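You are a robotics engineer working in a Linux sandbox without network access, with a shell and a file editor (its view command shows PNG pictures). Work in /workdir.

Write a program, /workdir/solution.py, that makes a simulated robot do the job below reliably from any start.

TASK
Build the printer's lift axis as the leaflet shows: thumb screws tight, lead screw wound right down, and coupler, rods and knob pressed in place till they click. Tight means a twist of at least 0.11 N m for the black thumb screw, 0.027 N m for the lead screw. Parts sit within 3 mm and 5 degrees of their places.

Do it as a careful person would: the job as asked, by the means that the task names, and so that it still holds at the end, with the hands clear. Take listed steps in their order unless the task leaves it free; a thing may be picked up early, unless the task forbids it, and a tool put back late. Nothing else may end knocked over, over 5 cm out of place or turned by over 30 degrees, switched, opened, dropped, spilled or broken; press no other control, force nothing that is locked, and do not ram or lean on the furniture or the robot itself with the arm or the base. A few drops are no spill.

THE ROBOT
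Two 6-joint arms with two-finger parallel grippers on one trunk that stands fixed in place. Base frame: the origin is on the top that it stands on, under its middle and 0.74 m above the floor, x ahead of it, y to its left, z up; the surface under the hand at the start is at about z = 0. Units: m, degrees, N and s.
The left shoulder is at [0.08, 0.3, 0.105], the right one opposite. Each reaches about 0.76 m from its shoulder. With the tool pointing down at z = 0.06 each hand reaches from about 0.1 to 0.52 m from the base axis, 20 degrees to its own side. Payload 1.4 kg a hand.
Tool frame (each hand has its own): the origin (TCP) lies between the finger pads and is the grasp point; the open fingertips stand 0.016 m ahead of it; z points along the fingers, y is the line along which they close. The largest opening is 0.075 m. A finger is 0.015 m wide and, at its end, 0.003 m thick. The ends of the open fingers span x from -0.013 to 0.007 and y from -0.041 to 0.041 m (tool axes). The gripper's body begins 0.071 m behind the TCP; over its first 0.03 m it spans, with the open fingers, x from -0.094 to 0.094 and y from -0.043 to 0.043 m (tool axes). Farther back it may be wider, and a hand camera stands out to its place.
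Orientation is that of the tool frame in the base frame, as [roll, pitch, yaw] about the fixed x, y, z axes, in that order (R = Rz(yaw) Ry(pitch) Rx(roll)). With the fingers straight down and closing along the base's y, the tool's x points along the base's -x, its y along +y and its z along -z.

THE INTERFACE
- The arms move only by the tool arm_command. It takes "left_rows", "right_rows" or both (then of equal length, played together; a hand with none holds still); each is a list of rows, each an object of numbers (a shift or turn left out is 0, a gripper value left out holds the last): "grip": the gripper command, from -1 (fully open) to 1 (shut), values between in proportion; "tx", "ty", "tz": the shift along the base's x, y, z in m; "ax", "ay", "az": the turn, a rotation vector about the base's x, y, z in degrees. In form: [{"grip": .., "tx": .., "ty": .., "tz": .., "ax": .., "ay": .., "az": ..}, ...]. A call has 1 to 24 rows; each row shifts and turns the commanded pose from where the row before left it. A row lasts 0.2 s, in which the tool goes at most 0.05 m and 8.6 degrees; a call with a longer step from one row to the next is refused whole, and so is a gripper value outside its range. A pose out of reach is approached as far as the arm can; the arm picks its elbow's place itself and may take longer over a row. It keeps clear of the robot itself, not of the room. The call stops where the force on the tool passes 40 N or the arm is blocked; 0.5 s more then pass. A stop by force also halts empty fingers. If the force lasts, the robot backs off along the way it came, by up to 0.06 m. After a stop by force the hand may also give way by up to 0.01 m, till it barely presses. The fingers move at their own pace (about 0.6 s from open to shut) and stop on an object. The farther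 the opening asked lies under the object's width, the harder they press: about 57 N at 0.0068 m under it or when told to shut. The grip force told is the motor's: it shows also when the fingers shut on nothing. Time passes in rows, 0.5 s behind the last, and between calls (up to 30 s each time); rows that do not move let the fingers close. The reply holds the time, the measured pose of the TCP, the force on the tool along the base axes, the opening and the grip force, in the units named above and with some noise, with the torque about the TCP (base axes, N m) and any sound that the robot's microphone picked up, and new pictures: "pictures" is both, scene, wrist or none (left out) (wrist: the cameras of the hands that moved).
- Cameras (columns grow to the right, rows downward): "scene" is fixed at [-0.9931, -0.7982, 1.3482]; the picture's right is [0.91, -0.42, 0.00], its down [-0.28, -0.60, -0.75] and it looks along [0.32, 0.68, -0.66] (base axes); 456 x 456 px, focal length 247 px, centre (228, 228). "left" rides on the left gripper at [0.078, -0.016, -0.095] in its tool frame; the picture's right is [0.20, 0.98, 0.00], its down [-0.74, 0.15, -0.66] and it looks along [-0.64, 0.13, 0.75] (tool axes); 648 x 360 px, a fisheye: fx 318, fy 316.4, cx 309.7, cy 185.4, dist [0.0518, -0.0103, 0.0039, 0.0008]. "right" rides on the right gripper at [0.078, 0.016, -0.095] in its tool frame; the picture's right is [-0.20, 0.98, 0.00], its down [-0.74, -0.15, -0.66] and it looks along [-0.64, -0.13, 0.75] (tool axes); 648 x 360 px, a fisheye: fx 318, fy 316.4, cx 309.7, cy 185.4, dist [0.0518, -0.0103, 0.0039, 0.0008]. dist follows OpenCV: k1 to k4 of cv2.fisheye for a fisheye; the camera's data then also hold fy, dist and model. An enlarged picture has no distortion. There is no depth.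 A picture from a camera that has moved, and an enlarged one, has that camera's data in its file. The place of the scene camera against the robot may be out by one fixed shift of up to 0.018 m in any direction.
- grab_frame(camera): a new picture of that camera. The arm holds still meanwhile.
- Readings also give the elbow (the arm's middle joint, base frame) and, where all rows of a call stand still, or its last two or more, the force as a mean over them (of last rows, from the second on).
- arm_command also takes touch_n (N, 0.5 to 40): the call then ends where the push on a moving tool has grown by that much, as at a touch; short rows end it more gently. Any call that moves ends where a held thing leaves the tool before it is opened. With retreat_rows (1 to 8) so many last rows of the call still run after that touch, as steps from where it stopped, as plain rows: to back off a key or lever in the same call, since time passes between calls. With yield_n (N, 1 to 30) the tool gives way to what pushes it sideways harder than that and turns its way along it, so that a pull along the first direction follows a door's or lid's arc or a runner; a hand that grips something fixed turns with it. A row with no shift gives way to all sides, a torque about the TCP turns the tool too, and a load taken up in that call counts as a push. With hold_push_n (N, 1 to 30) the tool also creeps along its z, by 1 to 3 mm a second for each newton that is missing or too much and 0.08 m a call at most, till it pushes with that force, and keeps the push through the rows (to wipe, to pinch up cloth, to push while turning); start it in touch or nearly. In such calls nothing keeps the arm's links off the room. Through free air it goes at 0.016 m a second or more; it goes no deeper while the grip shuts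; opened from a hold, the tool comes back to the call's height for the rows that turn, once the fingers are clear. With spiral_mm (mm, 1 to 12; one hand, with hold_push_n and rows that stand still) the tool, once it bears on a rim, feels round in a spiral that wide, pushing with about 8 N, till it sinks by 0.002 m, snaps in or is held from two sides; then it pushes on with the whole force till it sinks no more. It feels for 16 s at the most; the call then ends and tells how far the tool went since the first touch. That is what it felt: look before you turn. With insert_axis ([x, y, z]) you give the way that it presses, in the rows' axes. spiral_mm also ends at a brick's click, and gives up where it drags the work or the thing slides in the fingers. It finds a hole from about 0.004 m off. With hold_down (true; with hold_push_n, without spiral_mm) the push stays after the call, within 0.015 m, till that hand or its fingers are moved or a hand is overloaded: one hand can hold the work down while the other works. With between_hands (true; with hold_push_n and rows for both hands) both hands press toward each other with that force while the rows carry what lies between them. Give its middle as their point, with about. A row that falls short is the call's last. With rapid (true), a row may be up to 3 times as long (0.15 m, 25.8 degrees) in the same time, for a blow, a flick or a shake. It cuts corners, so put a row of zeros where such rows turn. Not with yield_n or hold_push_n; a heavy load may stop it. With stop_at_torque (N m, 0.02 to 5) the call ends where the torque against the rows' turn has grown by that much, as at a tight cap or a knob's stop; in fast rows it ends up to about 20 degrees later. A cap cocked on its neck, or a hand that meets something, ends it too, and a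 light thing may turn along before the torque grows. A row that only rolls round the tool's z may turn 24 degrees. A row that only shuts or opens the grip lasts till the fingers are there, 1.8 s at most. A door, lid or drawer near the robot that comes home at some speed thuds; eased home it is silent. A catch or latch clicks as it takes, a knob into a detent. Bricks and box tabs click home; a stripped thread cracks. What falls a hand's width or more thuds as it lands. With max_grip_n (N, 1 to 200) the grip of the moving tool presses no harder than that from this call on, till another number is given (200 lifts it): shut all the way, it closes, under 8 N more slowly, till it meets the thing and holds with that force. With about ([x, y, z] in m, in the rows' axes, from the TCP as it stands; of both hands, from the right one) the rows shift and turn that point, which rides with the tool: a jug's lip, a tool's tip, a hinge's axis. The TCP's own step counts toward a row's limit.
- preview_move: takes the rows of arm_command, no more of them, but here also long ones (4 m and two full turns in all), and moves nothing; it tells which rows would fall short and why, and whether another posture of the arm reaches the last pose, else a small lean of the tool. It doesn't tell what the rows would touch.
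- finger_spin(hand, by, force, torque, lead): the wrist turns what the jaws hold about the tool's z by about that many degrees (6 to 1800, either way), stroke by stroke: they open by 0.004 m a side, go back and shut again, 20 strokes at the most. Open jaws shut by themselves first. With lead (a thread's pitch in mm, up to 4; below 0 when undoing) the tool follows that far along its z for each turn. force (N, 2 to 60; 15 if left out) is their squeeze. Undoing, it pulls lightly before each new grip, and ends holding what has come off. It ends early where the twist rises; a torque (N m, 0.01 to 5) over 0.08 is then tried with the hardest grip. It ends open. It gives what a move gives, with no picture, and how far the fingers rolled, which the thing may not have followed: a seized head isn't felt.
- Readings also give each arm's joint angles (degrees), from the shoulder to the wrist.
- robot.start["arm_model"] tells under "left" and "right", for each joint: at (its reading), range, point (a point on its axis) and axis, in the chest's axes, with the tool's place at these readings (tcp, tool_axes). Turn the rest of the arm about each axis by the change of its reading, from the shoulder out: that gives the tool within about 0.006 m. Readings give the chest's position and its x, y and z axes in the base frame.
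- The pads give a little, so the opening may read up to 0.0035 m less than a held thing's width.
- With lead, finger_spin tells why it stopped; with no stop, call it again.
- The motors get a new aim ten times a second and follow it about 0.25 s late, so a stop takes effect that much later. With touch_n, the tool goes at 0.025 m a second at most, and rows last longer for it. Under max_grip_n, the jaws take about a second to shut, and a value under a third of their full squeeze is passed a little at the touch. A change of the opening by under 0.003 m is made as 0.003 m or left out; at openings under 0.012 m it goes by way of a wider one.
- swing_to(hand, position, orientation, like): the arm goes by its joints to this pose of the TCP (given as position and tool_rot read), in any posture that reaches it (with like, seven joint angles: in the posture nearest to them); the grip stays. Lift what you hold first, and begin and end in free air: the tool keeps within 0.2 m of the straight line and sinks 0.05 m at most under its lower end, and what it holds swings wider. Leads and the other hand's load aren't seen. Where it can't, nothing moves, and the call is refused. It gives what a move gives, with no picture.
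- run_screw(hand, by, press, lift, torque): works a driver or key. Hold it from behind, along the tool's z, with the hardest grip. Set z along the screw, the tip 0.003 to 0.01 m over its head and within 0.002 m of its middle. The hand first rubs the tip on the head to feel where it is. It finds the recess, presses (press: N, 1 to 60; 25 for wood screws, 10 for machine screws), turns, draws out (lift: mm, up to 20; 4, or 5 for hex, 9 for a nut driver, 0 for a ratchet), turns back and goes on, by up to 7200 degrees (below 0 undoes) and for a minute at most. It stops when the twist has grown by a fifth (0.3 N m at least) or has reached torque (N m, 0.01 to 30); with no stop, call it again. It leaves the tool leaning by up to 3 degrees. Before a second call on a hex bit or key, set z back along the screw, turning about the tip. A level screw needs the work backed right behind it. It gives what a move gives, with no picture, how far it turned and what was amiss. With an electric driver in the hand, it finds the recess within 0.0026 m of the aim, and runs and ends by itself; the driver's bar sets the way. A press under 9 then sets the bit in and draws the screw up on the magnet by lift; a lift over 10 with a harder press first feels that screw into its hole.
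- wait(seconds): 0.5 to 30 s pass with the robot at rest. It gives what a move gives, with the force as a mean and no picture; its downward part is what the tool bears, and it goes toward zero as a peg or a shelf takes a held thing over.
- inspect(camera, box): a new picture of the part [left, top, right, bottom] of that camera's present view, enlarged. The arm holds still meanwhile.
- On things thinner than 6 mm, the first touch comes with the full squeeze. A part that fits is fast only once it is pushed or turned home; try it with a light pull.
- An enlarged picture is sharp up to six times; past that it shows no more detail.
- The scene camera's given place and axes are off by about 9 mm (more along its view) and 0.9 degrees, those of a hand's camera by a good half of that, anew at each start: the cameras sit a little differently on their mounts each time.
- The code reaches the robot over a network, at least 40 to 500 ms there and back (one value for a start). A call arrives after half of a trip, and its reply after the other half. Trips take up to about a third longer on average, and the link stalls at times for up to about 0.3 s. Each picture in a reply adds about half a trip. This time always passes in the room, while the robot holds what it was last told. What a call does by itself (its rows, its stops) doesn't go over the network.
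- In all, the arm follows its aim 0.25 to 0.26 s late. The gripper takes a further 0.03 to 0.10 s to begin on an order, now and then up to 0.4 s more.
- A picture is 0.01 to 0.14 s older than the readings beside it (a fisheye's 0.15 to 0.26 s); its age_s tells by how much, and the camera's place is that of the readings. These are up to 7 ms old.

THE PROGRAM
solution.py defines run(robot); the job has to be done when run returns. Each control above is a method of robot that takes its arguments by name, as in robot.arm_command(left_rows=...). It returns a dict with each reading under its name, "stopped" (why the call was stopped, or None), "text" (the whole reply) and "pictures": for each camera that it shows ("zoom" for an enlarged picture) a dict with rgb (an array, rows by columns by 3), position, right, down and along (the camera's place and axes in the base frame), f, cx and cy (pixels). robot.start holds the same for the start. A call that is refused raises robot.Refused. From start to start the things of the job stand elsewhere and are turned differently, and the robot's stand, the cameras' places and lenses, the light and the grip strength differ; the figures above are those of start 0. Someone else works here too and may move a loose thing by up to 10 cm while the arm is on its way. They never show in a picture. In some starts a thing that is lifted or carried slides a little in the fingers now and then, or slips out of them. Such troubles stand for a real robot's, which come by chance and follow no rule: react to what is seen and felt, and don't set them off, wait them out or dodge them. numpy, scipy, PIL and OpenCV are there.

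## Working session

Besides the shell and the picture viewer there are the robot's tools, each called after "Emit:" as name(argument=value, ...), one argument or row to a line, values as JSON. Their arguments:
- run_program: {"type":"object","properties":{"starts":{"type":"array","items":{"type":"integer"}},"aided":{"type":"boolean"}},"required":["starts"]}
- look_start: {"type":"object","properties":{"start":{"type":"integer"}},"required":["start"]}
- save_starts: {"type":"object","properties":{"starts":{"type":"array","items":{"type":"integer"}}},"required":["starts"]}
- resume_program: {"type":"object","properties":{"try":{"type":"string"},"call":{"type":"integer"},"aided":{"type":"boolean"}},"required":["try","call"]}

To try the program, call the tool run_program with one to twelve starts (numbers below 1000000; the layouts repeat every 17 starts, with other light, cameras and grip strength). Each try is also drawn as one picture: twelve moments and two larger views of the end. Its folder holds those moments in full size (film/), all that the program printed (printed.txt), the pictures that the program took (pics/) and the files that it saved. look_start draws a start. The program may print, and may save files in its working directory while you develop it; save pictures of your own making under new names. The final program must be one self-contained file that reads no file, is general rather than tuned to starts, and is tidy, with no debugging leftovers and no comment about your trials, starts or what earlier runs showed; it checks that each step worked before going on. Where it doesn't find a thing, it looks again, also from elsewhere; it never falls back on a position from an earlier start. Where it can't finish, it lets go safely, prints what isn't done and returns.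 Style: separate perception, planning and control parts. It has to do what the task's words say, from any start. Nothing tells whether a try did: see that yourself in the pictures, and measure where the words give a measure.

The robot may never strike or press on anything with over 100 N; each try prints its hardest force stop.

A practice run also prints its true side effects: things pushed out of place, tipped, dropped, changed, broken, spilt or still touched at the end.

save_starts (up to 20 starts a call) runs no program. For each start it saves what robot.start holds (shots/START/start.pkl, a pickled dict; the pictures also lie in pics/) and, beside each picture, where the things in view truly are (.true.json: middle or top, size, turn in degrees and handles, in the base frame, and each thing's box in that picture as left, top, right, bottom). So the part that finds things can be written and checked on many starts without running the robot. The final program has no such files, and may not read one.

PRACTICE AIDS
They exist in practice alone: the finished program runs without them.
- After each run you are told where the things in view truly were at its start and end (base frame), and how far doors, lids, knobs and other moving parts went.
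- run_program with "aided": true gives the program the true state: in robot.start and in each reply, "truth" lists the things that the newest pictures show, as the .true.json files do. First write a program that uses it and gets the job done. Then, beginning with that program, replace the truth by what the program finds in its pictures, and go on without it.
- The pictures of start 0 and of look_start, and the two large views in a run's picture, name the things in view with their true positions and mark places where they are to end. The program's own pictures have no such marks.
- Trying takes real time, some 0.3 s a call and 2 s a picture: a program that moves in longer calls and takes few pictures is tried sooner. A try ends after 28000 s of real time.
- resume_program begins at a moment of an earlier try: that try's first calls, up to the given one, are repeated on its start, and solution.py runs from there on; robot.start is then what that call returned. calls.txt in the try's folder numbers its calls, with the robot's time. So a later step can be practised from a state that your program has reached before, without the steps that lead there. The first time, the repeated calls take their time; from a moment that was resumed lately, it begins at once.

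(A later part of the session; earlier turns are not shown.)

```bash
cd /workdir/dev; cat src/a_geometry.py src/b_shapes.py src/b_tparts.py
```

```text
"""Builds the printer's lift axis with two arms, guided by the wrist cameras.

Parts of the program: geometry, models of the parts and the robot, perception,
planning, control, and the steps of the leaflet. Lengths are in m, angles in degrees.
"""
import itertools

import cv2
import numpy as np
from scipy.sparse.csgraph import dijkstra
from scipy.spatial import ConvexHull
from scipy.spatial.distance import cdist
from scipy.spatial.transform import Rotation

# ======================================================================================
# Geometry
# ======================================================================================

MM = 0.001
X, Y, Z = np.eye(3)


def unit(v):
    v = np.asarray(v, float)
    return v / np.maximum(np.linalg.norm(v, axis=-1, keepdims=True), 1e-12)


def norm(v):
    return float(np.linalg.norm(v))


def wrap(angle, period=360.0):
    return (angle + period / 2) % period - period / 2


def heading(v):
    return float(np.degrees(np.arctan2(v[1], v[0])))


def angle_between(a, b):
    return float(np.degrees(np.arccos(np.clip(unit(a) @ unit(b), -1, 1))))


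def frame(rotation=None, origin=None):
    T = np.eye(4)
    if rotation is not None:
        T[:3, :3] = rotation
    if origin is not None:
        T[:3, 3] = origin
    return T


def shift(x=0.0, y=0.0, z=0.0):
    return frame(origin=(x, y, z))


def turn(axis, angle):
    return frame(cv2.Rodrigues(unit(axis) * np.radians(angle))[0])


def inverse(T):
    return frame(T[:3, :3].T, -T[:3, :3].T @ T[:3, 3])


def apply(T, points):
    return np.asarray(points, float) @ T[:3, :3].T + T[:3, 3]


def from_twist(d):
    """A frame from a shift and a rotation vector in radians."""
    return frame(cv2.Rodrigues(np.asarray(d[3:6], float))[0], d[:3])


def to_twist(T):
    R = T[:3, :3]
    w = np.array([R[2, 1] - R[1, 2], R[0, 2] - R[2, 0], R[1, 0] - R[0, 1]]) / 2
    cos = (R[0, 0] + R[1, 1] + R[2, 2] - 1) / 2
    if cos < -0.9:
        w = Rotation.from_matrix(R).as_rotvec()
    else:
        sin = np.sqrt(w @ w)
        w = w * (np.arctan2(sin, cos) / sin if sin > 1e-9 else 1.0)
    return np.concatenate([T[:3, 3], w])


def skew(v):
    return np.array([[0, -v[2], v[1]], [v[2], 0, -v[0]], [-v[1], v[0], 0.0]])


def adjoint(T):
    """Carries a twist from the axes of T into those of its parent."""
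    A = np.zeros((6, 6))
    A[:3, :3] = A[3:, 3:] = T[:3, :3]
    A[:3, 3:] = skew(T[:3, 3]) @ T[:3, :3]
    return A


def spread(shifts, turns):
    """Covariance of a twist from its standard deviations in mm and degrees."""
    return np.diag(np.concatenate([np.broadcast_to(shifts, 3) * MM,
                                   np.radians(np.broadcast_to(turns, 3))]) ** 2)


def on_table(x, y, yaw=0.0, z=0.0):
    return shift(x, y, z) @ turn(Z, yaw)


def yaw_of(T):
    return heading(T[:3, 0])


def lean_of(T):
    return angle_between(T[:3, 2], Z)


def moved(T, offset):
    """The frame T shifted along its parent's axes."""
    return frame(origin=offset) @ T


def between(A, B, share):
    """The frame that lies so far along the straight way from A to B."""
    return A @ from_twist(to_twist(inverse(A) @ B) * share)


def upright(T):
    """The frame T swung about its origin till its z points straight up."""
    axis = np.cross(T[:3, 2], Z)
    swing = turn(axis, lean_of(T)) if norm(axis) > 1e-9 else np.eye(4)
    return frame(swing[:3, :3] @ T[:3, :3], T[:3, 3])


# ======================================================================================
# Models of the parts
# ======================================================================================

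class Solid:
    """A convex upright prism or cylinder; its sizes are given in mm."""

    def __init__(self, outline, z0, z1, colour, holes=(), under=(), bevel=0.4):
        self.circle = np.array(outline, float) * MM if np.ndim(outline) == 1 else None
        self.outline = self.polygon(outline)
        self.holes = [(self.polygon(h), np.ndim(h) == 1, on_top) for on_top, these in ((True, holes), (False, under))
                      for h in these]
        self.z0, self.z1, self.bevel = z0 * MM, z1 * MM, bevel * MM
        self.colour = colour
        sides = np.roll(self.outline, -1, 0) - self.outline
        self.outward = unit(np.c_[sides[:, 1], -sides[:, 0], np.zeros(len(sides))])
        self.normals = np.vstack([self.outward, Z, -Z])
        self.offsets = np.r_[(self.outward[:, :2] * self.outline).sum(1), self.z1, -self.z0]

    @staticmethod
    def polygon(outline):
        if np.ndim(outline) == 2:
            return np.array(outline, float) * MM
        a = np.linspace(0, 2 * np.pi, 28, endpoint=False)
        return (np.array(outline[:2]) + outline[2] * np.c_[np.cos(a), np.sin(a)]) * MM

    def cast(self, eye, rays):
        """Distance along each ray to the solid (inf for a miss) and the face that is hit."""
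        return cast_convex(self.normals, self.offsets, eye, rays)

    def in_hole(self, points, faces):
        inside = np.zeros(len(points), bool)
        for hole, _, on_top in self.holes:
            sides = np.roll(hole, -1, 0) - hole
            d = points[:, None, :2] - hole
            inside |= (sides[:, 0] * d[..., 1] - sides[:, 1] * d[..., 0] > 0).all(1) & (
                faces == len(self.normals) - 1 - on_top)
        return inside

    def edges(self, eye, spacing):
        """Points and tangents on the edges that face the eye."""
        found = []
        top, bottom, cut = eye[2] > self.z1, eye[2] < self.z0, self.bevel / 2
        for z, seen in ((self.z1 - cut, top), (self.z0 + cut, bottom)):
            if self.circle is not None:
                p, t = along_circle(self.circle[:2], self.circle[2] - cut, z, spacing)
            else:
                p, t = along_polygon(self.outline, z, spacing)
                p -= cut * np.cross(t, Z)
            keep = seen | ((np.cross(t, Z) * (eye - p)).sum(1) > 0)
            found.append((p[keep], t[keep]))
        if self.circle is not None:
            to_eye = eye[:2] - self.circle[:2]
            half = np.arccos(min(1.0, self.circle[2] / max(norm(to_eye), 1e-6)))
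            a = np.arctan2(to_eye[1], to_eye[0]) + np.array([-half, half])
            corners = self.circle[:2] + self.circle[2] * np.c_[np.cos(a), np.sin(a)]
        else:
            facing = self.outward @ eye > self.offsets[:-2]
            corners = self.outline[facing != np.roll(facing, 1)]
        found += [along_line(np.r_[c, self.z0], np.r_[c, self.z1], spacing) for c in corners]
        for hole, is_round, on_top in self.holes:
            if top if on_top else bottom:
                z, centre = self.z1 - cut if on_top else self.z0 + cut, hole.mean(0)
                found.append(along_circle(centre, norm(hole[0] - centre), z, spacing) if is_round
                             else along_polygon(hole, z, spacing))
        return np.vstack([f[0] for f in found]), np.vstack([f[1] for f in found])


class Hull:
    """A convex body, given by its corners, that hides things from the camera."""

    def __init__(self, corners, colour):
        planes = np.unique(ConvexHull(corners).equations.round(7), axis=0)
        self.normals, self.offsets = planes[:, :3], -planes[:, 3]
        self.colour, self.holes = colour, ()

    def cast(self, eye, rays):
        return cast_convex(self.normals, self.offsets, eye, rays)


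def cast_convex(normals, offsets, eye, rays):
    slope = rays @ normals.T
    t = (offsets - normals @ eye) / np.where(np.abs(slope) < 1e-9, 1e-9, slope)
    entering = np.where(slope < 0, t, -np.inf)
    enter, leave = entering.max(1), np.where(slope >= 0, t, np.inf).min(1)
    return np.where((enter < leave) & (enter > 0), enter, np.inf), entering.argmax(1)


def along_line(a, b, spacing):
    n = max(1, int(round(norm(b - a) / spacing)))
    return a + np.outer((np.arange(n) + 0.5) / n, b - a), np.tile(unit(b - a), (n, 1))


def along_polygon(corners, z, spacing):
    lines = [along_line(np.r_[a, z], np.r_[b, z], spacing)
             for a, b in zip(corners, np.roll(corners, -1, 0))]
    return np.vstack([line[0] for line in lines]), np.vstack([line[1] for line in lines])


def along_circle(centre, radius, z, spacing):
    n = max(16, int(2 * np.pi * radius / spacing))
    a = (np.arange(n) + 0.5) * 2 * np.pi / n
    points = np.c_[centre[0] + radius * np.cos(a), centre[1] + radius * np.sin(a), np.full(n, z)]
    return points, np.c_[-np.sin(a), np.cos(a), np.zeros(n)]


def octagon(length, width, corner):
    a, b, c = length / 2, width / 2, corner
    return [(a, c - b), (a, b - c), (a - c, b), (c - a, b),
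            (-a, b - c), (-a, c - b), (c - a, -b), (a - c, -b)]


def disc(diameter, x=0.0, y=0.0):
    return (x, y, diameter / 2)


def bar(colour, z0, z1, holes=()):
    return Solid(octagon(116, 34, 8), z0, z1, colour, holes=holes, bevel=0.7)


POST_Y, ROD_X = 31.0, 42.0
SHAPES = {
    'foot': [Solid(octagon(150, 86, 6), 0, 6, 'dark', bevel=0.7),
             Solid(octagon(116, 54, 8), 6, 26, 'teal', bevel=0.7,
                   holes=[octagon(42.7, 42.7, 3.5), disc(10.5, ROD_X), disc(10.5, -ROD_X)]),
             *(Solid(disc(14, 0, y), 6, 44.5, 'teal', holes=[disc(5.6, 0, y)], bevel=0.7) for y in (POST_Y, -POST_Y))],
    'motor': [Solid(octagon(42, 42, 4), 0, 8.5, 'alloy'), Solid(octagon(41.8, 41.8, 6), 8.5, 29.6, 'dark'),
              Solid(octagon(42, 42, 4), 29.6, 38, 'alloy',
                    holes=[disc(3, x, y) for x in (-15.5, 15.5) for y in (-15.5, 15.5)]),
              Solid(disc(22.3), 38, 40, 'alloy'), Solid(disc(5), 40, 60, 'steel')],
    'strap': [Solid(octagon(34, 78, 7), 0, 8.2, 'orange', bevel=0.7,
                    holes=[disc(22.4), disc(5.2, 0, POST_Y), disc(5.2, 0, -POST_Y)])],
    'screw': [Solid(disc(4.8), 0, 16, 'steel'), Solid(disc(9.8), 16, 21, 'dark'), Solid(disc(16.7), 21, 32, 'dark')],
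    'coupler': [Solid(disc(19), 0, 25, 'blue', bevel=0.8, holes=[disc(8.8)], under=[disc(5.6)])],
    'rod': [Solid(disc(10), 0, 159.7, 'steel'), Solid(disc(10.05), 159.7, 168.8, 'dark'),
            Solid(disc(9.5), 168.8, 170, 'steel')],
    'sleeve': [Solid(disc(20), 0, 60, 'white', holes=[disc(11.8)], under=[disc(11.8)])],
    'carriage': [bar('orange', 0, 16, [disc(14.9, ROD_X), disc(14.9, -ROD_X)]),
                 Solid(disc(21.5), 16, 20.2, 'gold', holes=[disc(10.3)])],
    'bushing': [Solid(disc(14.8), 0, 15, 'gold'), Solid(disc(21), 15, 24, 'gold', holes=[disc(11.7)])],
    'lead screw': [Solid(disc(8), 0, 135, 'steel')],
    'top block': [bar('teal', 0, 18), Solid(disc(22), 18, 19, 'steel', holes=[disc(8.5)])],
    'knob': [Solid(disc(25.6), 0, 17, 'red')],
    'stand': [Solid(octagon(220, 42, 4), 0, 4.5, 'dark'),
              Solid(octagon(196, 25, 4), 4.5, 25.5, 'dark',
                    holes=[disc(11.5, 84), disc(11.5, 42), disc(9.3), disc(5.4, -42), disc(5.4, -84)])],
}


def kind_of(name):
    return name.rstrip(' 12')


def shape_of(name):
    return SHAPES[kind_of(name)]


def bounds(solids):
    """Lowest and highest corner of the box round the solids."""
    corners = np.vstack([np.c_[s.outline, np.full(len(s.outline), z)] for s in solids for z in (s.z0, s.z1)])
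    return corners.min(0), corners.max(0)


def middle_of(name):
    return sum(bounds(shape_of(name))) / 2


def corners_of(solids):
    return np.array(list(itertools.product(*np.array(bounds(solids)).T)))


def part_balls(name):
    """Balls (x, y, z, radius) that fill a part."""
    balls = []
    for solid in shape_of(name):
        low, high = bounds([solid])
        radius = float(np.clip((high - low).min() / 2, 0.004, 0.011))
        spans = [np.linspace(a + radius, b - radius, 1 + int((b - a) / radius / 2)) if b - a > 2.4 * radius
                 else [(a + b) / 2] for a, b in zip(low, high)]
        balls += [(*centre, radius) for centre in itertools.product(*spans)]
    return np.array(balls)
```

```bash
cd /workdir/dev; cat src/c_robot.py src/d_edges.py
```

```text
# ======================================================================================
# Model of the robot
# ======================================================================================

HANDS = ('left', 'right')
SIDE = {'left': 1, 'right': -1}
OTHER = {'left': 'right', 'right': 'left'}
LINKS = np.array([[0.06, 0, 0.064], [0.02, 0, 0.041], [0, 0, 0.264], [-0.06, 0, 0.245],
                  [0, 0, 0.074], [0, 0, 0.035], [0.044, 0, 0.1314]])
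JOINT_AXES = (2, 1, 1, 1, 0, 2)
LOWEST = np.array([-148.0, -88, 25, -88, -88, -118])
HIGHEST = np.array([173.0, 118, 175, 88, 88, 118])
DOWN = frame(np.diag([-1.0, 1.0, -1.0]))
FULL_OPENING = 0.0748
FINGERTIP = 0.016


def shoulder(hand):
    return np.array([LINKS[0, 0], 0.3 * SIDE[hand], 0.0])


def joints_of(hand, reported):
    """The six joint angles of the model from the seven of a reading."""
    q = np.array(reported, float)[[0, 1, 3, 4, 5, 6]] - [0, 0, 0, 0, 90, 0]
    return q * [-SIDE[hand], 1, 1, 1, -SIDE[hand], -SIDE[hand]]


def chain(hand, q):
    """Frames of the six joints and of the tool; q may hold many postures."""
    q = np.radians(q)
    frames = np.zeros(q.shape[:-1] + (7, 4, 4))
    frames[..., range(4), range(4)] = 1
    frames[..., :3, 3] = LINKS
    frames[..., 0, 1, 3] = shoulder(hand)[1]
    for j, axis in enumerate(JOINT_AXES):
        a, b = (axis + 1) % 3, (axis + 2) % 3
        frames[..., j, a, a] = frames[..., j, b, b] = np.cos(q[..., j])
        frames[..., j, b, a] = np.sin(q[..., j])
        frames[..., j, a, b] = -frames[..., j, b, a]
    for j in range(1, 7):
        frames[..., j, :, :] = frames[..., j - 1, :, :] @ frames[..., j, :, :]
    return frames


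def tool_at(hand, q):
    return chain(hand, q)[..., 6, :, :]


def joint_twists(frames):
    """How each joint (columns) moves the tool, as twists in the base frame."""
    axes = np.array([frames[j, :3, axis] for j, axis in enumerate(JOINT_AXES)])
    return np.c_[np.cross(frames[:6, :3, 3], axes), axes].T


def solve_joints(hand, T):
    """Joint angles for tool poses; NaN where the arm is too short."""
    R = T[..., :3, :3]
    wrist = T[..., :3, 3] - R @ (LINKS[5] + LINKS[6]) - shoulder(hand)
    base = np.arctan2(wrist[..., 1], wrist[..., 0])
    cos, sin = np.cos(base)[..., None], np.sin(base)[..., None]
    ahead, aside = cos * R[..., 0, :] + sin * R[..., 1, :], cos * R[..., 1, :] - sin * R[..., 0, :]
    pitch = np.arctan2(ahead[..., 2], R[..., 2, 2]) % (2 * np.pi)
    u = np.hypot(wrist[..., 0], wrist[..., 1]) - LINKS[1, 0] - LINKS[4, 2] * np.sin(pitch)
    v = wrist[..., 2] - LINKS[0, 2] - LINKS[1, 2] - LINKS[4, 2] * np.cos(pitch)
    upper, fore = LINKS[2, 2], norm(LINKS[3])
    bend = (u * u + v * v - upper ** 2 - fore ** 2) / (2 * upper * fore)
    bend = np.arccos(np.where(np.abs(bend) < 1, bend, np.nan))
    lift = np.arctan2(u, v) - np.arctan2(fore * np.sin(bend), upper + fore * np.cos(bend))
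    elbow = bend + np.arctan2(-LINKS[3, 0], LINKS[3, 2])
    return np.degrees(np.stack([base, lift, elbow, pitch - lift - elbow,
                                -np.arcsin(np.clip(aside[..., 2], -1, 1)),
                                np.arctan2(aside[..., 0], aside[..., 1])], -1))


def gravity_torques(hand, q, load):
    """What the weight of the arm and of a load (kg) puts on each joint, in N m."""
    frames = chain(hand, q)
    at = frames[..., :3, 3]
    grip = frames[..., 6, :3, :] @ [-0.04, 0, -0.09, 1]
    weights = [(1, (at[..., 1, :] + at[..., 2, :]) / 2, 1.3), (2, (at[..., 2, :] + at[..., 3, :]) / 2, 1.0),
               (3, (at[..., 3, :] + at[..., 4, :]) / 2, 0.47), (4, at[..., 5, :], 0.37),
               (5, grip, 0.7), (5, at[..., 6, :], load)]
    torques = np.zeros(np.shape(q))
    for j, axis in enumerate(JOINT_AXES):
        lever = sum(mass * (centre - at[..., j, :]) for link, centre, mass in weights if link >= j)
        direction = frames[..., j, :3, axis]
        torques[..., j] = 9.81 * (direction[..., 1] * lever[..., 0] - direction[..., 0] * lever[..., 1])
    return torques


# A finger's cross-sections in mm: z, far edge in x, and outer face from the pad's plane.
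FINGER_SECTIONS = np.array([[16.6, -7.0, 2.9], [-9.3, -31.0, 7.5], [-47.7, -66.0, 23.6], [-62.0, -92.0, 23.6]])
FINGER_FACE = 5.0


def finger_corners(opening, side, sections):
    return MM * np.array([[x, side * (y + opening / 2 / MM), z] for z, far, outer in sections
                          for x in (far, FINGER_FACE) for y in (0.0, outer)])


def finger_bodies(opening):
    return [Hull(finger_corners(opening, side, FINGER_SECTIONS[i:i + 2]), 'finger')
            for side in (-1, 1) for i in range(len(FINGER_SECTIONS) - 1)]


def finger_balls(opening):
    """Balls (x, y, z, radius) that fill the fingers, in the tool frame."""
    balls = []
    for z, count in ((14.6, 3), (9, 3), (2, 4), (-6, 4), (-15, 4), (-26, 4), (-39, 4), (-56, 5)):
        far, outer = (np.interp(-z, -FINGER_SECTIONS[:, 0], FINGER_SECTIONS[:, k]) for k in (1, 2))
        radius = max(2.0, outer / 2)
        for x in np.linspace(far + 0.8 * radius, FINGER_FACE - 0.8 * radius, count):
            balls += [(x, side * (opening / 2 / MM + outer / 2), z, radius) for side in (-1, 1)]
    return np.array(balls) * MM


def hand_balls(hand):
    """Balls that fill the gripper's body and its camera, in the tool frame."""
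    aside = -16 * SIDE[hand]
    rails = [(x, y, -84, 14) for x in (-82, -58, -32, -6) for y in (-34, -12, 12, 34)]
    body = [(-44, 0, z, 36) for z in (-112, -145, -180)]
    camera = [(x, aside, -108, 9) for x in (10, 30, 50)] + [(85, aside, -103, 22)]
    return np.array(rails + body + camera) * MM


# Balls that fill the arm: the joint whose frame they ride in, and (x, y, z, radius) in mm.
ARM_BALLS = [(0, [(0, 0, -30, 50), (20, 0, 41, 55)]),
             (1, [(0, 0, z, 42) for z in (70, 135, 200, 264)]),
             (2, [(-60, 0, z, 40) for z in (30, 100, 170, 245)]),
             (3, [(-55, 0, 30, 36), (-62, 0, 74, 40)])]


def arm_balls(frames, on_tool):
    """Balls of the whole arm at these frames, for one posture or many; on_tool come first."""
    groups = [(6, on_tool)] + [(joint, np.array(balls) * MM) for joint, balls in ARM_BALLS]
    centres = [balls[:, :3] @ np.swapaxes(frames[..., joint, :3, :3], -1, -2) + frames[..., joint, None, :3, 3]
               for joint, balls in groups]
    return np.concatenate(centres, -2), np.concatenate([balls[:, 3] for _, balls in groups])


# ======================================================================================
# Perception
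# ======================================================================================

class View:
    """A picture with its lens; points are given in the camera's own axes."""

    def __init__(self, picture, table_tint):
        self.rgb = np.ascontiguousarray(picture['rgb'])
        self.height, self.width = self.rgb.shape[:2]
        self.focal = np.array([picture['f'], picture.get('fy', picture['f'])], float)
        self.centre = np.array([picture['cx'], picture['cy']], float) - 0.5
        self.dist = picture.get('dist') if picture.get('model') == 'fisheye' else None
        self.table_tint = table_tint
        self.smooth = cv2.GaussianBlur(self.rgb.astype(np.float32), (0, 0), 0.8)

    def bend(self, angle):
        k, a2 = self.dist, angle * angle
        return angle * (1 + a2 * (k[0] + a2 * (k[1] + a2 * (k[2] + a2 * k[3]))))

    def project(self, points):
        points = np.asarray(points, float)
        if self.dist is None:
            return self.centre + self.focal * points[..., :2] / np.maximum(points[..., 2:], 1e-4)
        r = np.maximum(np.linalg.norm(points[..., :2], axis=-1, keepdims=True), 1e-9)
        return self.centre + self.focal * points[..., :2] / r * self.bend(np.arctan2(r, points[..., 2:]))

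    def rays(self, pixels):
        xy = (np.asarray(pixels, float) - self.centre) / self.focal
        if self.dist is None:
            return unit(np.concatenate([xy, np.ones_like(xy[..., :1])], -1))
        r = np.maximum(np.linalg.norm(xy, axis=-1, keepdims=True), 1e-9)
        angle = r.copy()
        for _ in range(6):
            angle = angle * r / self.bend(angle)
        return np.concatenate([xy / r * np.sin(angle), np.cos(angle)], -1)

    def holds(self, pixels, border=3):
        return ((pixels >= border) & (pixels < np.array([self.width, self.height]) - 1 - border)).all(-1)

    def sample(self, pixels):
        pixels = pixels.astype(np.float32)
        return cv2.remap(self.smooth, pixels[..., 0], pixels[..., 1], cv2.INTER_LINEAR,
                         borderMode=cv2.BORDER_REPLICATE)

    def tones(self, rgb):
        """Redness and blueness against the table's wood, and the logarithm of brightness."""
        return tones_of(rgb) - np.r_[self.table_tint, 0.0]


def tones_of(rgb):
    log = np.log(np.asarray(rgb, np.float32) + 4)
    return np.stack([log[..., 0] - log[..., 1], log[..., 2] - log[..., 1], log.mean(-1)], -1)


def step(value, width):
    return 0.5 + 0.5 * np.tanh(value / width)


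def likeness(colour, tones):
    """How well the tones suit a material, from 0 to 1."""
    red, blue = tones[..., 0], tones[..., 1]
    if colour == 'teal':
        return step(-0.42 - red, 0.12) * step(0.72 - blue, 0.1)
    if colour in ('orange', 'red'):
        return step(red - 0.36, 0.12)
    if colour == 'blue':
        return step(blue - 0.62, 0.15)
    if colour == 'gold':
        return step(-0.25 - blue, 0.12) * step(0.4 - red, 0.1)
    if colour in ('dark', 'white', 'alloy'):
        return step(red + 0.42, 0.1) * step(0.25 - red, 0.1) * step(blue + 0.2, 0.1) * step(0.7 - blue, 0.1)
    return np.ones(red.shape, np.float32)


VIVID = ('teal', 'orange', 'red', 'blue', 'gold')


class Outline:
    """Samples on a model's visible edges, with the material on either side of each."""

    def __init__(self, points, tangents, before, after, weight):
        self.points, self.tangents, self.weight = points, tangents, weight
        self.before, self.after = before, after

    def select(self, keep):
        return Outline(self.points[keep], self.tangents[keep], self.before[keep],
                       self.after[keep], self.weight[keep])


def trace(bodies, rays):
    """Distance, material and face normal that each ray from the camera meets first."""
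    depth, normal = np.full(len(rays), np.inf), np.zeros((len(rays), 3))
    material = np.full(len(rays), '', dtype='U8')
    for solids, T in bodies:
        eye, local = inverse(T)[:3, 3], rays @ T[:3, :3]
        for solid in solids:
            t, face = solid.cast(eye, local)
            near = t < depth
            if near.any():
                depth[near], material[near] = t[near], solid.colour
                normal[near] = solid.normals[face[near]] @ T[:3, :3].T
                if solid.holes:
                    flat = np.flatnonzero(near & (face >= len(solid.normals) - 2))
                    material[flat[solid.in_hole(eye + t[flat, None] * local[flat], face[flat])]] = 'hole'
    return depth, material, normal


def visible_outline(solids, T, spacing, others=(), screens=()):
    """The edges of a part at T. Others are known bodies; nothing in front of screens counts."""
    eye = inverse(T)[:3, 3]
    points, tangents = [], []
    for solid in solids:
        p, t = solid.edges(eye, spacing)
        distance = np.linalg.norm(p - eye, axis=1)
        seen = np.ones(len(p), bool)
        for other in solids:
            if other is not solid:
                seen &= other.cast(eye, unit(p - eye))[0] > distance - 0.9 * MM
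        points.append(p[seen])
        tangents.append(t[seen])
    points, tangents = np.vstack(points), np.vstack(tangents)
    P = apply(T, points)
    distance = np.linalg.norm(P, axis=1)
    across = unit(np.cross(P, tangents @ T[:3, :3].T)) * 0.7 * MM
    seen = np.ones(len(P), bool)
    for side in (-1, 1):
        rays = unit(P + side * across)
        seen &= trace(others, rays)[0] > distance - 3 * MM
        seen &= trace(screens, unit(P + 2 * side * across))[0] > distance + 4 * MM
    _, before, n0 = trace([(solids, T), *others], unit(P - across))
    _, after, n1 = trace([(solids, T), *others], unit(P + across))
    crease = before == after
    seen &= ~(crease & (((n0 * n1).sum(1) > 0.8) | (before == '') | (before == 'hole')))
    weight = np.where(crease, 0.35, np.where((before == 'hole') | (after == 'hole'), 0.5, 1.0))
    return Outline(points, tangents, before, after, weight).select(seen)


def edge_scores(view, outline, pixels, normals, reach):
    """For each sample, how much each place along its normal looks like its edge."""
    pitch = max(1.0, reach / 24)
    offsets = np.arange(-int(reach / pitch) - 3, int(reach / pitch) + 4) * pitch
    lines = pixels[:, None] + offsets[:, None] * normals[:, None]
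    along = normals[:, None, ::-1] * [-2.0, 2.0]
    rgb = (view.sample(lines) + view.sample(lines + along) + view.sample(lines - along)) / 3
    log = np.log(rgb + 25)
    slope = np.sqrt(((log[:, 4:-2] - log[:, 2:-4]) ** 2).mean(-1))
    tones = view.tones(rgb)
    before, after = tones[:, :-6], tones[:, 6:]
    gate = np.ones(slope.shape, np.float32)
    for own, other, inner, outer in ((outline.before, outline.after, before, after),
                                     (outline.after, outline.before, after, before)):
        for colour in set(own) - {'', 'hole'}:
            rows = own == colour
            gate[rows] *= 0.04 + 0.96 * likeness(colour, inner[rows])
            rows = rows & (other != colour) & (other != 'hole')
            contrast = inner[rows] - outer[rows]
            if colour in VIVID:
                gate[rows] *= 1 - 0.9 * likeness(colour, outer[rows])
            elif colour == 'dark':
                plain = ~np.isin(other[rows], VIVID)[:, None]
                gate[rows] *= np.where(plain, 0.03 + 0.97 * step(-0.1 - contrast[..., 2], 0.1), 1)
            elif colour in ('white', 'alloy'):
                bare = (other[rows] == '')[:, None]
                gate[rows] *= np.where(bare, 0.25 + 0.75 * step(contrast[..., 1] - 0.03, 0.04), 1)
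    peak = np.zeros(slope.shape, bool)
    peak[:, 1:-1] = (slope[:, 1:-1] >= slope[:, :-2]) & (slope[:, 1:-1] > slope[:, 2:])
    bend = np.ones_like(slope)
    bend[:, 1:-1] = np.maximum(2 * slope[:, 1:-1] - slope[:, :-2] - slope[:, 2:], 1e-6)
    places = np.tile(offsets[3:-3], (len(slope), 1))
    places[:, 1:-1] += pitch * np.clip((slope[:, 2:] - slope[:, :-2]) / (2 * bend[:, 1:-1]), -0.5, 0.5)
    score = peak * gate * slope ** 2 / (slope ** 2 + 0.06 ** 2) * np.minimum(1, 0.5 + 2 * slope)
    return places, score * view.holds(lines[:, 3:-3], 1), pitch


def edge_motion(view, outline, T):
    """Pixels and normals of the samples, and how a twist of the part moves them along these."""
    P = apply(T, outline.points)
    pixels = view.project(P)
    gradient = np.stack([(view.project(P + 1e-5 * e) - pixels) / 1e-5 for e in np.eye(3)], -1)
    across = unit(np.cross(P, outline.tangents @ T[:3, :3].T))
    direction = np.einsum('nij,nj->ni', gradient, outline.tangents @ T[:3, :3].T)
    normals = unit(direction[:, ::-1] * [-1, 1])
    normals *= np.sign(np.einsum('ni,nij,nj->n', normals, gradient, across))[:, None]
    g = np.einsum('ni,nij->nj', normals, gradient) @ T[:3, :3]
    usable = view.holds(pixels) & (P[:, 2] > 0.02) & (np.linalg.norm(direction, axis=1) * P[:, 2] > 0.15 * view.focal[0])
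    return pixels, normals, np.c_[g, np.cross(outline.points, g)], usable


class Fit:
    """A part's pose in the camera, the information on its twist, and the share of edges found."""

    def __init__(self, pose, information, support, samples):
        self.pose, self.information, self.support, self.samples = pose, information, support, samples


def fit_edges(view, outline_at, guess, covariance, search=True):
    """Moves a model from its guessed pose until its edges lie on those of the picture."""
    T, rng = guess, np.random.default_rng(0)
    prior = np.linalg.inv(covariance)
    failed = Fit(guess, np.zeros((6, 6)), 0.0, 0)
    reach = None
    for _ in range(6):
        outline = outline_at(T)
        pixels, normals, J, usable = edge_motion(view, outline, T)
        if usable.sum() < 12:
            return failed
        outline, pixels, normals, J = outline.select(usable), pixels[usable], normals[usable], J[usable]
        scale = view.focal[0] / norm(apply(T, outline.points.mean(0)))
        fine = max(0.6, 0.2 * MM * scale)
        first = reach is None
        if first:
            reach = float(np.clip(2.5 * np.sqrt(((J @ covariance) * J).sum(1)).mean(), 5 * fine, 150))
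        last = not first and reach <= 5 * fine
        places, score, pitch = edge_scores(view, outline, pixels, normals, reach)
        offset = to_twist(inverse(guess) @ T)
        blur = max(fine, reach / 10)
        starts = [np.zeros(6)]
        if search and first:
            starts += best_twists(places, score, pitch, outline.weight, J, covariance, blur, rng)
        results = [settle(places, score, outline.weight, J, prior, offset, d,
                          (2 * blur, blur, blur, max(fine, blur / 2)), fine) for d in starts]
        d, _, information, support = max(results, key=lambda r: r[1])
        T = T @ from_twist(d)
        if last:
            break
        reach = max(5 * fine, reach / 3)
    return Fit(T, information, support, len(J))


def best_twists(places, score, pitch, weight, J, covariance, blur, rng):
    """The most promising of many random twists."""
    width = 2 * int(1.2 * blur / pitch) + 1
    field = cv2.blur(cv2.dilate(score.astype(np.float32), np.ones((1, width))), (width, 1))
    field[:, [0, -1]] = 0
    rows = np.arange(len(J))[::max(1, len(J) // 150)]
    draws = rng.standard_normal((3000, 6))
    twists = draws @ np.linalg.cholesky(covariance).T
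    columns = np.clip(np.rint(twists @ J[rows].T / pitch).astype(int) + score.shape[1] // 2, 0, score.shape[1] - 1)
    merit = field[rows, columns] @ weight[rows] / weight[rows].sum() - 0.002 * (draws ** 2).sum(1)
    return list(twists[np.argsort(-merit)[:8]])


def settle(places, score, weight, J, prior, offset, d, widths, fine):
    """Alternates between choosing an edge for each sample and solving for the twist."""
    rows = np.arange(len(J))
    share = min(1.0, 14 / weight.sum())
    for width in (*widths, widths[-1]):
        pull = score * np.exp(-0.5 * ((places - (J @ d)[:, None]) / width) ** 2)
        best = pull.argmax(1)
        strength = pull[rows, best]
        w = weight * strength / (strength + 0.15) * share / (0.6 * fine) ** 2
        information = J.T @ (J * w[:, None])
        d = np.linalg.solve(information + prior, J.T @ (w * places[rows, best]) - prior @ offset)
    merit = strength @ weight / weight.sum() - 0.002 * (d + offset) @ prior @ (d + offset)
    hit = (score * (np.abs(places - (J @ d)[:, None]) < 2 * fine)).max(1) > 0.12
    return d, merit, information, float(hit @ weight / weight.sum())
```

```bash
cd /workdir/dev; cat src/e_belief.py src/f_eyes.py src/g_plan.py
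```

```text
class Belief:
    """A Kalman filter over the arms' errors and the poses of the cameras and parts.

    Each frame rides on a parent: the base, a hand or another part. An arm's stand is a little
    off its place, and a joint's true angle is its reading plus an offset, a sag under weight,
    its play, and a rest that changes with posture.
    """

    JOINT_ERRORS = np.array([[1.5, 0.6, 0.6, 3.5, 3.5, 3.5], [0.0, 0.04, 0.06, 0.3, 0.4, 0.3],
                             [0.06, 0.03, 0.03, 0.05, 0.06, 0.06], [0.06, 0.04, 0.04, 0.07, 0.08, 0.1]])
    USUAL_ERRORS = np.array([np.zeros(6), [0.0, 0.06, 0.06, 0.45, 0.6, 0.2],
                             [-0.13, -0.02, -0.01, -0.02, -0.03, -0.05], np.zeros(6)])

    def __init__(self):
        self.covariance = np.zeros((0, 0))
        self.slots, self.parent, self.local = {}, {}, {}
        self.errors, self.reading, self.play, self.load = {}, {}, {}, {}
        for hand in HANDS:
            self.allot(hand, np.diag(self.JOINT_ERRORS.ravel() ** 2))
            self.errors[hand] = self.USUAL_ERRORS.copy()
            self.put(hand + ' stand', 'base', shift(*shoulder(hand)) @ turn(Y, -0.7), spread([16, 6, 6], [0.6, 0.7, 0.1]))
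            self.play[hand], self.load[hand] = np.zeros(6), 0.0

    def allot(self, name, covariance):
        if name not in self.slots:
            size = len(self.covariance)
            self.slots[name] = slice(size, size + len(covariance))
            self.covariance = np.pad(self.covariance, (0, len(covariance)))
        slot = self.slots[name]
        self.covariance[slot, :] = self.covariance[:, slot] = 0
        self.covariance[slot, slot] = covariance

    def put(self, name, parent, pose, covariance):
        self.allot(name, covariance)
        self.parent[name], self.local[name] = parent, pose

    def loosen(self, name, covariance):
        self.covariance[self.slots[name], self.slots[name]] += covariance

    def note_joints(self, hand, q, play=None):
        change = q - self.reading.get(hand, q)
        self.reading[hand] = q
        self.play[hand] = played(self.play[hand], change) if play is None else play
        kept = np.exp(-max(0.0, norm(change) - 0.2) / 60)
        rest = slice(self.slots[hand].stop - 6, self.slots[hand].stop)
        self.errors[hand][3] *= kept
        self.covariance[rest, :] *= kept
        self.covariance[:, rest] *= kept
        self.covariance[rest, rest] += (1 - kept ** 2) * np.diag(self.JOINT_ERRORS[3] ** 2)

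    def factors(self, hand, q, play):
        ones = np.ones(np.shape(q))
        return np.stack([ones, gravity_torques(hand, q, self.load[hand]), ones * play, ones], -2)

    def true_joints(self, hand):
        q = self.reading[hand]
        return q + (self.factors(hand, q, self.play[hand]) * self.errors[hand]).sum(-2)

    def readings_for(self, hand, q, play=0.0):
        """What the joints read when they truly stand at q."""
        near = q - self.errors[hand][0]
        return q - (self.factors(hand, near, play) * self.errors[hand]).sum(-2)

    def stand(self, hand):
        """Carries the arm from its drawn place to its true one."""
        return self.local[hand + ' stand'] @ shift(*-shoulder(hand))

    def frames(self, hand, q):
        return self.stand(hand) @ chain(hand, q)

    def solve(self, hand, poses):
        return solve_joints(hand, inverse(self.stand(hand)) @ poses)

    def locate(self, name):
        """A frame's pose in the base frame, and how the filter's state moves it."""
        if name == 'base':
            return np.eye(4), np.zeros((6, len(self.covariance)))
        if name in HANDS:
            frames, J = self.frames(name, self.true_joints(name)), self.locate(name + ' stand')[1]
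            factors = np.radians(self.factors(name, self.reading[name], self.play[name]))
            J[:, self.slots[name]] = np.hstack([joint_twists(frames) * f for f in factors])
            return frames[6], J
        T, J = self.locate(self.parent[name])
        T = T @ self.local[name]
        J[:, self.slots[name]] += adjoint(T)
        return T, J

    def pose(self, name):
        if name == 'base':
            return np.eye(4)
        if name in HANDS:
            return self.frames(name, self.true_joints(name))[6]
        return self.pose(self.parent[name]) @ self.local[name]

    def relative(self, a, b):
        """The pose of b in a, with its Jacobian and covariance as a twist in b's axes."""
        (Ta, Ja), (Tb, Jb) = self.locate(a), self.locate(b)
        J = adjoint(inverse(Tb)) @ (Jb - Ja)
        return inverse(Ta) @ Tb, J, J @ self.covariance @ J.T

    def hang(self, name, parent):
        """From now on the frame rides on another parent."""
        self.local[name], J, _ = self.relative(parent, name)
        self.parent[name] = parent
        change = np.eye(len(self.covariance))
        change[self.slots[name]] = J
        self.covariance = change @ self.covariance @ change.T

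    def absorb(self, J, prior, twist, information):
        """Takes in a relative pose that evidence has moved by twist from a prior of that spread."""
        cross = self.covariance @ J.T
        step = cross @ np.linalg.solve(prior, twist)
        self.covariance -= cross @ np.linalg.solve(np.eye(6) + information @ prior, information) @ cross.T
        self.covariance = (self.covariance + self.covariance.T) / 2
        for name, slot in self.slots.items():
            if name in HANDS:
                self.errors[name] = self.errors[name] + step[slot].reshape(4, 6)
            else:
                self.local[name] = self.local[name] @ from_twist(step[slot])

    def constrain(self, a, b, pose, information):
        """Takes in that b stands at this pose in a."""
        T, J, prior = self.relative(a, b)
        prior = prior + spread(0.01, 0.01)
        gain = prior @ np.linalg.solve(np.eye(6) + information @ prior, information)
        self.absorb(J, prior, gain @ to_twist(inverse(T) @ pose), information)


def played(play, change):
    """Where the links lie within their play, from -1 to 1, after the motors turn by change."""
    return np.clip(play + np.sign(change) * np.maximum(np.abs(change) - 0.05, 0) / 0.15, -1, 1)


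def camera_of(hand):
    return hand + ' camera'


def picture_pose(picture):
    axes = np.array([picture['right'], picture['down'], picture['along']], float).T
    return frame(Rotation.from_matrix(axes).as_matrix(), picture['position'])


def table_tint(rgb):
    """The tones of the table's wood under a camera's colour cast."""
    tones = tones_of(cv2.blur(rgb, (5, 5)))[::4, ::4].reshape(-1, 3)
    wood = (tones[:, 0] > 0.05) & (tones[:, 0] < 0.45) & (tones[:, 1] < -0.25) & (tones[:, 1] > -0.8) & (tones[:, 2] > 3.8)
    return np.median(tones[wood, :2], 0) if wood.sum() > 50 else np.array([0.22, -0.45])


# A finger's silhouette as its camera sees it: ends (x, y from the pad, z) in mm, side, samples.
FINGER_EDGES = [((4.9, 3.12, 15.1), (4.9, 7.54, -9.3), 1, 18), ((4.9, 7.54, -9.3), (4.9, 23.6, -47.7), 1, 26),
                ((4.9, 23.6, -47.7), (4.9, 23.4, -56.0), 1, 4), ((3.9, 0, 16.6), (-7.1, 0, 16.6), -1, 8),
                ((-7.1, 0, 16.6), (-36.4, 1.7, -14.4), -1, 22), ((-36.4, 1.7, -14.4), (-57.5, 3.0, -39.4), -1, 12)]


def finger_outline(opening, T):
    points, tangents, inside_first = [], [], []
    for side in (1, -1):
        for *ends, outward, count in FINGER_EDGES:
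            a, b = ((np.array(end) * MM + [0, opening / 2, 0]) * [1, side, 1] for end in ends)
            p, t = along_line(a, b, norm(b - a) / count)
            across = np.cross(apply(T, p), t @ T[:3, :3].T) @ T[:3, :3]
            points.append(p)
            tangents.append(t)
            inside_first.append(across[:, 1] * side * outward > 0)
    first = np.concatenate(inside_first)
    return Outline(np.vstack(points), np.vstack(tangents), np.where(first, 'dark', ''),
                   np.where(first, '', 'dark'), np.ones(len(first)))


class Eyes:
    """Takes pictures with the hands' cameras and measures things in them."""

    def __init__(self, link, belief):
        self.link, self.belief = link, belief
        self.tint, self.lens = {}, {}
        for hand in HANDS:
            picture = link.robot.start['pictures'][hand]
            self.tint[hand] = table_tint(picture['rgb'])
            self.lens[hand] = View(picture, self.tint[hand])
            mount = inverse(link.read_pose(hand)) @ picture_pose(picture)
            belief.put(camera_of(hand), hand, mount, spread(4, 0.45))
            belief.constrain('base', hand, link.read_pose(hand), np.linalg.inv(spread(9, 90)))

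    def wide(self, hand):
        return View(self.link.picture(hand), self.tint[hand])

    def close(self, hand, points):
        """An enlarged picture that holds these points of the camera's frame, or None."""
        lens = self.lens[hand]
        pixels = lens.project(points)
        low, high = pixels.min(0) - 4, pixels.max(0) + 4
        grow = np.maximum(0, np.maximum(54, 0.7 * (high - low).max()) - (high - low)) / 2
        low, high = np.maximum(low - grow, 0), np.minimum(high + grow, [lens.width, lens.height])
        if (high - low).min() < 20 or (points[:, 2] < 0.02).all():
            return None
        return View(self.link.picture(hand, [int(v) for v in (*low, *high)]), self.tint[hand])

    def surroundings(self, hand, name):
        """The other parts near a part, and the fingers, in a camera's frame."""
        to_camera = inverse(self.belief.pose(camera_of(hand)))
        centre = apply(to_camera @ self.belief.pose(name), middle_of(name))
        reach = norm(np.subtract(*bounds(shape_of(name)))) / 2
        others = []
        for other in self.belief.local:
            if other != name and kind_of(other) in SHAPES:
                T = to_camera @ self.belief.pose(other)
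                at = apply(T, middle_of(other))
                apart = norm(at - unit(centre) * np.clip(at @ unit(centre), 0, norm(centre) + 0.1))
                if apart < reach + norm(np.subtract(*bounds(shape_of(other)))) / 2:
                    others.append((shape_of(other), T))
        return others, [(finger_bodies(self.link.opening(h)), to_camera @ self.belief.pose(h)) for h in HANDS]

    def fit(self, hand, name, view, outline_at, least_support):
        guess, J, prior = self.belief.relative(camera_of(hand), name)
        prior = 1.004 * prior + spread(0.08, 0.06)
        fit = fit_edges(view, outline_at, guess, prior)
        twist = to_twist(inverse(guess) @ fit.pose)
        surprise = float(np.sqrt(twist @ np.linalg.solve(prior, twist)))
        good = fit.support >= least_support and surprise < 7
        TRACE('fit', hand=hand, name=name, view=view, outline_at=outline_at, guess=guess, prior=prior, fit=fit, surprise=surprise, good=good)
        if good:
            cap = np.linalg.solve(np.eye(6) + fit.information @ (0.004 * prior), fit.information)
            self.belief.absorb(J, prior, twist, cap)
        return good

    def measure(self, hand, *names, view=None, least_support=0.45):
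        """Looks at parts where they should be; true if all were there."""
        if view is None:
            points = []
            for name in names:
                T, _, covariance = self.belief.relative(camera_of(hand), name)
                margin = min(0.03, 0.003 + 2 * np.sqrt(np.trace(covariance[:3, :3]) / 2))
                corners = corners_of(shape_of(name))
                points.append(apply(T, corners + margin * np.sign(corners - middle_of(name))))
            view = self.close(hand, np.vstack(points))
        if view is None:
            return False
        seen = []
        for name in names:
            solids, around = shape_of(name), self.surroundings(hand, name)
            spacing = np.clip(norm(np.subtract(*bounds(solids))) / 45, 0.001, 0.0035)
            seen.append(self.fit(hand, name, view, lambda T: visible_outline(solids, T, spacing, *around), least_support))
        return all(seen)

    def measure_fingers(self, hand):
        opening = self.link.opening(hand)
        T = inverse(self.belief.local[camera_of(hand)])
        view = self.close(hand, apply(T, finger_outline(opening, T).points * [1, 1.15, 1] + [0, 0, 0.006]))
        return self.fit(hand, hand, view, lambda T: finger_outline(opening, T), 0.5)


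# ======================================================================================
# Planning
# ======================================================================================

class Block:
    """A box or an upright cylinder (in its own frame) that the arms keep clear of."""

    def __init__(self, pose, half, is_round=False):
        self.pose, self.half, self.is_round = pose, np.array(half, float), is_round
        self.extent = np.abs(pose[:3, :3]) @ self.half

    def distance(self, points):
        over = np.abs((points - self.pose[:3, 3]) @ self.pose[:3, :3])
        if self.is_round:
            over = np.c_[np.hypot(over[:, 0], over[:, 1]) - self.half[0], over[:, 2] - self.half[2]]
        else:
            over -= self.half
        return np.sqrt((np.maximum(over, 0) ** 2).sum(1)) + np.minimum(over.max(1), 0)


def blocks_of(name, pose):
    found = []
    for solid in shape_of(name):
        low, high = bounds([solid])
        found.append(Block(pose @ shift(*(low + high) / 2), (high - low) / 2, solid.circle is not None))
    return found


TRUNK = [Block(shift(0, 0, 0.25), (0.035, 0.035, 0.25), True),
         *(Block(shift(*shoulder(hand)), (0.055, 0.055, 0.06), True) for hand in HANDS)]
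WIDE_BERTH = 0.03


def gaps(centres, radii, blocks):
    """How far each ball is from the table and the blocks, up to a wide berth."""
    points, radius = centres.reshape(-1, 3), np.broadcast_to(radii, centres.shape[:-1]).ravel()
    gap = np.minimum(points[:, 2] - radius, WIDE_BERTH)
    if len(points):
        reach = radius + WIDE_BERTH
        low, high = (points - reach[:, None]).T.copy(), (points + reach[:, None]).T.copy()
        least, most = low.min(1), high.max(1)
        for block in blocks:
            a, b = block.pose[:3, 3] - block.extent, block.pose[:3, 3] + block.extent
            if (b > least).all() and (a < most).all():
                near = np.flatnonzero((low[2] < b[2]) & (low[0] < b[0]) & (high[0] > a[0])
                                      & (low[1] < b[1]) & (high[1] > a[1]))
                gap[near] = np.minimum(gap[near], block.distance(points[near]) - radius[near])
    return gap.reshape(centres.shape[:-1])


class Space:
    """The room as one arm meets it, with its fingers at some opening and perhaps a part in them."""

    def __init__(self, belief, hand, blocks, opening, other_opening, cargo=None):
        self.belief, self.hand, self.blocks = belief, hand, blocks + TRUNK
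        self.fingers = finger_balls(opening)
        self.on_tool = np.vstack([self.fingers, hand_balls(hand)] + ([] if cargo is None else [cargo]))
        other = OTHER[hand]
        self.other = None if other_opening is None else arm_balls(
            belief.frames(other, belief.true_joints(other)), np.vstack([finger_balls(other_opening)[-26:], finger_balls(other_opening)[:20:3], hand_balls(other)]))

    def slack(self, q):
        """Degrees left to the nearest joint limit; negative beyond it."""
        reading = q - self.belief.errors[self.hand][0]
        return np.nan_to_num(np.minimum(reading - LOWEST, HIGHEST - reading).min(-1), nan=-90.0)

    def clearance(self, q):
        """The least gap between the arm and anything else, for each posture. The body needs more."""
        q = np.atleast_2d(q)
        centres, radii = arm_balls(self.belief.frames(self.hand, q), self.on_tool)
        count = len(self.on_tool)
        moving = np.r_[:count, count + 4:len(radii)]
        gap = gaps(centres[:, moving], radii[moving], self.blocks).min(1)
        coarse = np.r_[:len(self.fingers):5, len(self.fingers):count]
        own = np.r_[count + 1:count + 5]
        apart = np.linalg.norm(centres[:, coarse, None] - centres[:, None, own], axis=-1)
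        gap = np.minimum(gap, (apart - radii[coarse, None] - radii[own]).min((1, 2)) - 0.005)
        if self.other is not None:
            mine = np.r_[coarse, count + 3:len(radii)]
            apart = cdist(centres[:, mine].reshape(-1, 3), self.other[0]) - self.other[1]
            gap = np.minimum(gap, (apart.min(1).reshape(len(q), -1) - radii[mine]).min(1) - 0.02)
        return gap

    def postures(self, poses, least_slack=2.0):
        """Joint angles and clearance for tool poses; the clearance is -1 out of reach."""
        q = self.belief.solve(self.hand, poses)
        gap = np.full(q.shape[:-1], -1.0)
        reachable = self.slack(q) >= least_slack
        if reachable.any():
            chosen = q[reachable]
            gap[reachable] = np.concatenate([self.clearance(chosen[i:i + 400]) for i in range(0, len(chosen), 400)])
        return q, gap

    def route(self, start, goal, berth=0.018):
        """Postures that lead from start to goal in straight legs of the joints, or None."""
        rng = np.random.default_rng(0)
        ends = self.clearance(np.array([start, goal]))
        nodes = np.array([start, goal])
        blocked, free = set(), set()
        for count in (0, 30, 90, 200):
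            nodes = np.vstack([nodes, self.stepping_stones(start, goal, count, berth, rng)])
            length = cdist(nodes * JOINT_SWEEP, nodes * JOINT_SWEEP) + 0.03
            for a, b in blocked:
                length[a, b] = length[b, a] = 0
            for _ in range(150):
                before = dijkstra(length, indices=1, return_predecessors=True)[1]
                if before[0] < 0:
                    break
                way = [0]
                while way[-1] != 1:
                    way.append(before[way[-1]])
                for a, b in zip(way, way[1:]):
                    if (a, b) not in free:
                        needs = [min(berth, ends[n] - 0.002) if n < 2 else berth for n in (a, b)]
                        if not self.passable(nodes[a], nodes[b], needs, berth):
                            blocked.add((a, b))
                            length[a, b] = length[b, a] = 0
                            break
                        free.add((a, b))
                else:
                    return nodes[way[1:]]
        return None

    def passable(self, a, b, needs, berth):
        length = norm((b - a) * JOINT_SWEEP)
        share = np.linspace(0, 1, 3 + int(length / 0.012))
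        needed = np.minimum(berth, np.minimum(needs[0] + 0.15 * length * share, needs[1] + 0.15 * length * (1 - share)))
        return bool((self.clearance(a + np.outer(share, b - a)) >= needed).all())

    def stepping_stones(self, start, goal, count, berth, rng):
        if not count:
            return np.zeros((0, 6))
        share = np.clip(rng.uniform(-0.4, 1.4, (count, 1)), 0, 1)
        lifted = rng.uniform([-25, -50, -40, -45, -20, -25], [25, 5, 25, 20, 20, 25], (count, 6))
        q = start + share * (goal - start) + lifted * rng.uniform(0.2, 1.2, (count, 1))
        ends = self.belief.frames(self.hand, np.array([start, goal]))[:, 6]
        above = [moved(T, rise * Z) for T in ends for rise in (0.03, 0.06, 0.1)] if count < 50 else ends
        q = np.vstack([q, self.belief.solve(self.hand, np.array(above))])
        q = q[self.slack(q) > 2]
        return q[self.clearance(q) >= berth] if len(q) else q


JOINT_SWEEP = np.radians([0.35, 0.4, 0.38, 0.27, 0.2, 0.14])


def viewing_poses(mount, target, distances, elevations, azimuths, offsets=(14.0,), rolls=(0.0,)):
    """Tool poses whose camera sees the target from these places, so many degrees past the fingertips."""
    d, elevation, azimuth, offset, roll = (g.ravel() for g in np.meshgrid(distances, elevations, azimuths, offsets, rolls))
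    sight = Rotation.from_euler('ZYX', np.c_[azimuth, elevation, roll], degrees=True)
    axis = sight * Rotation.from_euler('Y', -offset[:, None], degrees=True)
    camera = np.tile(np.eye(4), (len(d), 1, 1))
    camera[:, :3, :3] = axis.as_matrix() @ np.c_[Y, Z, X]
    camera[:, :3, 3] = target - d[:, None] * sight.apply(X)
    return camera @ inverse(mount)
```

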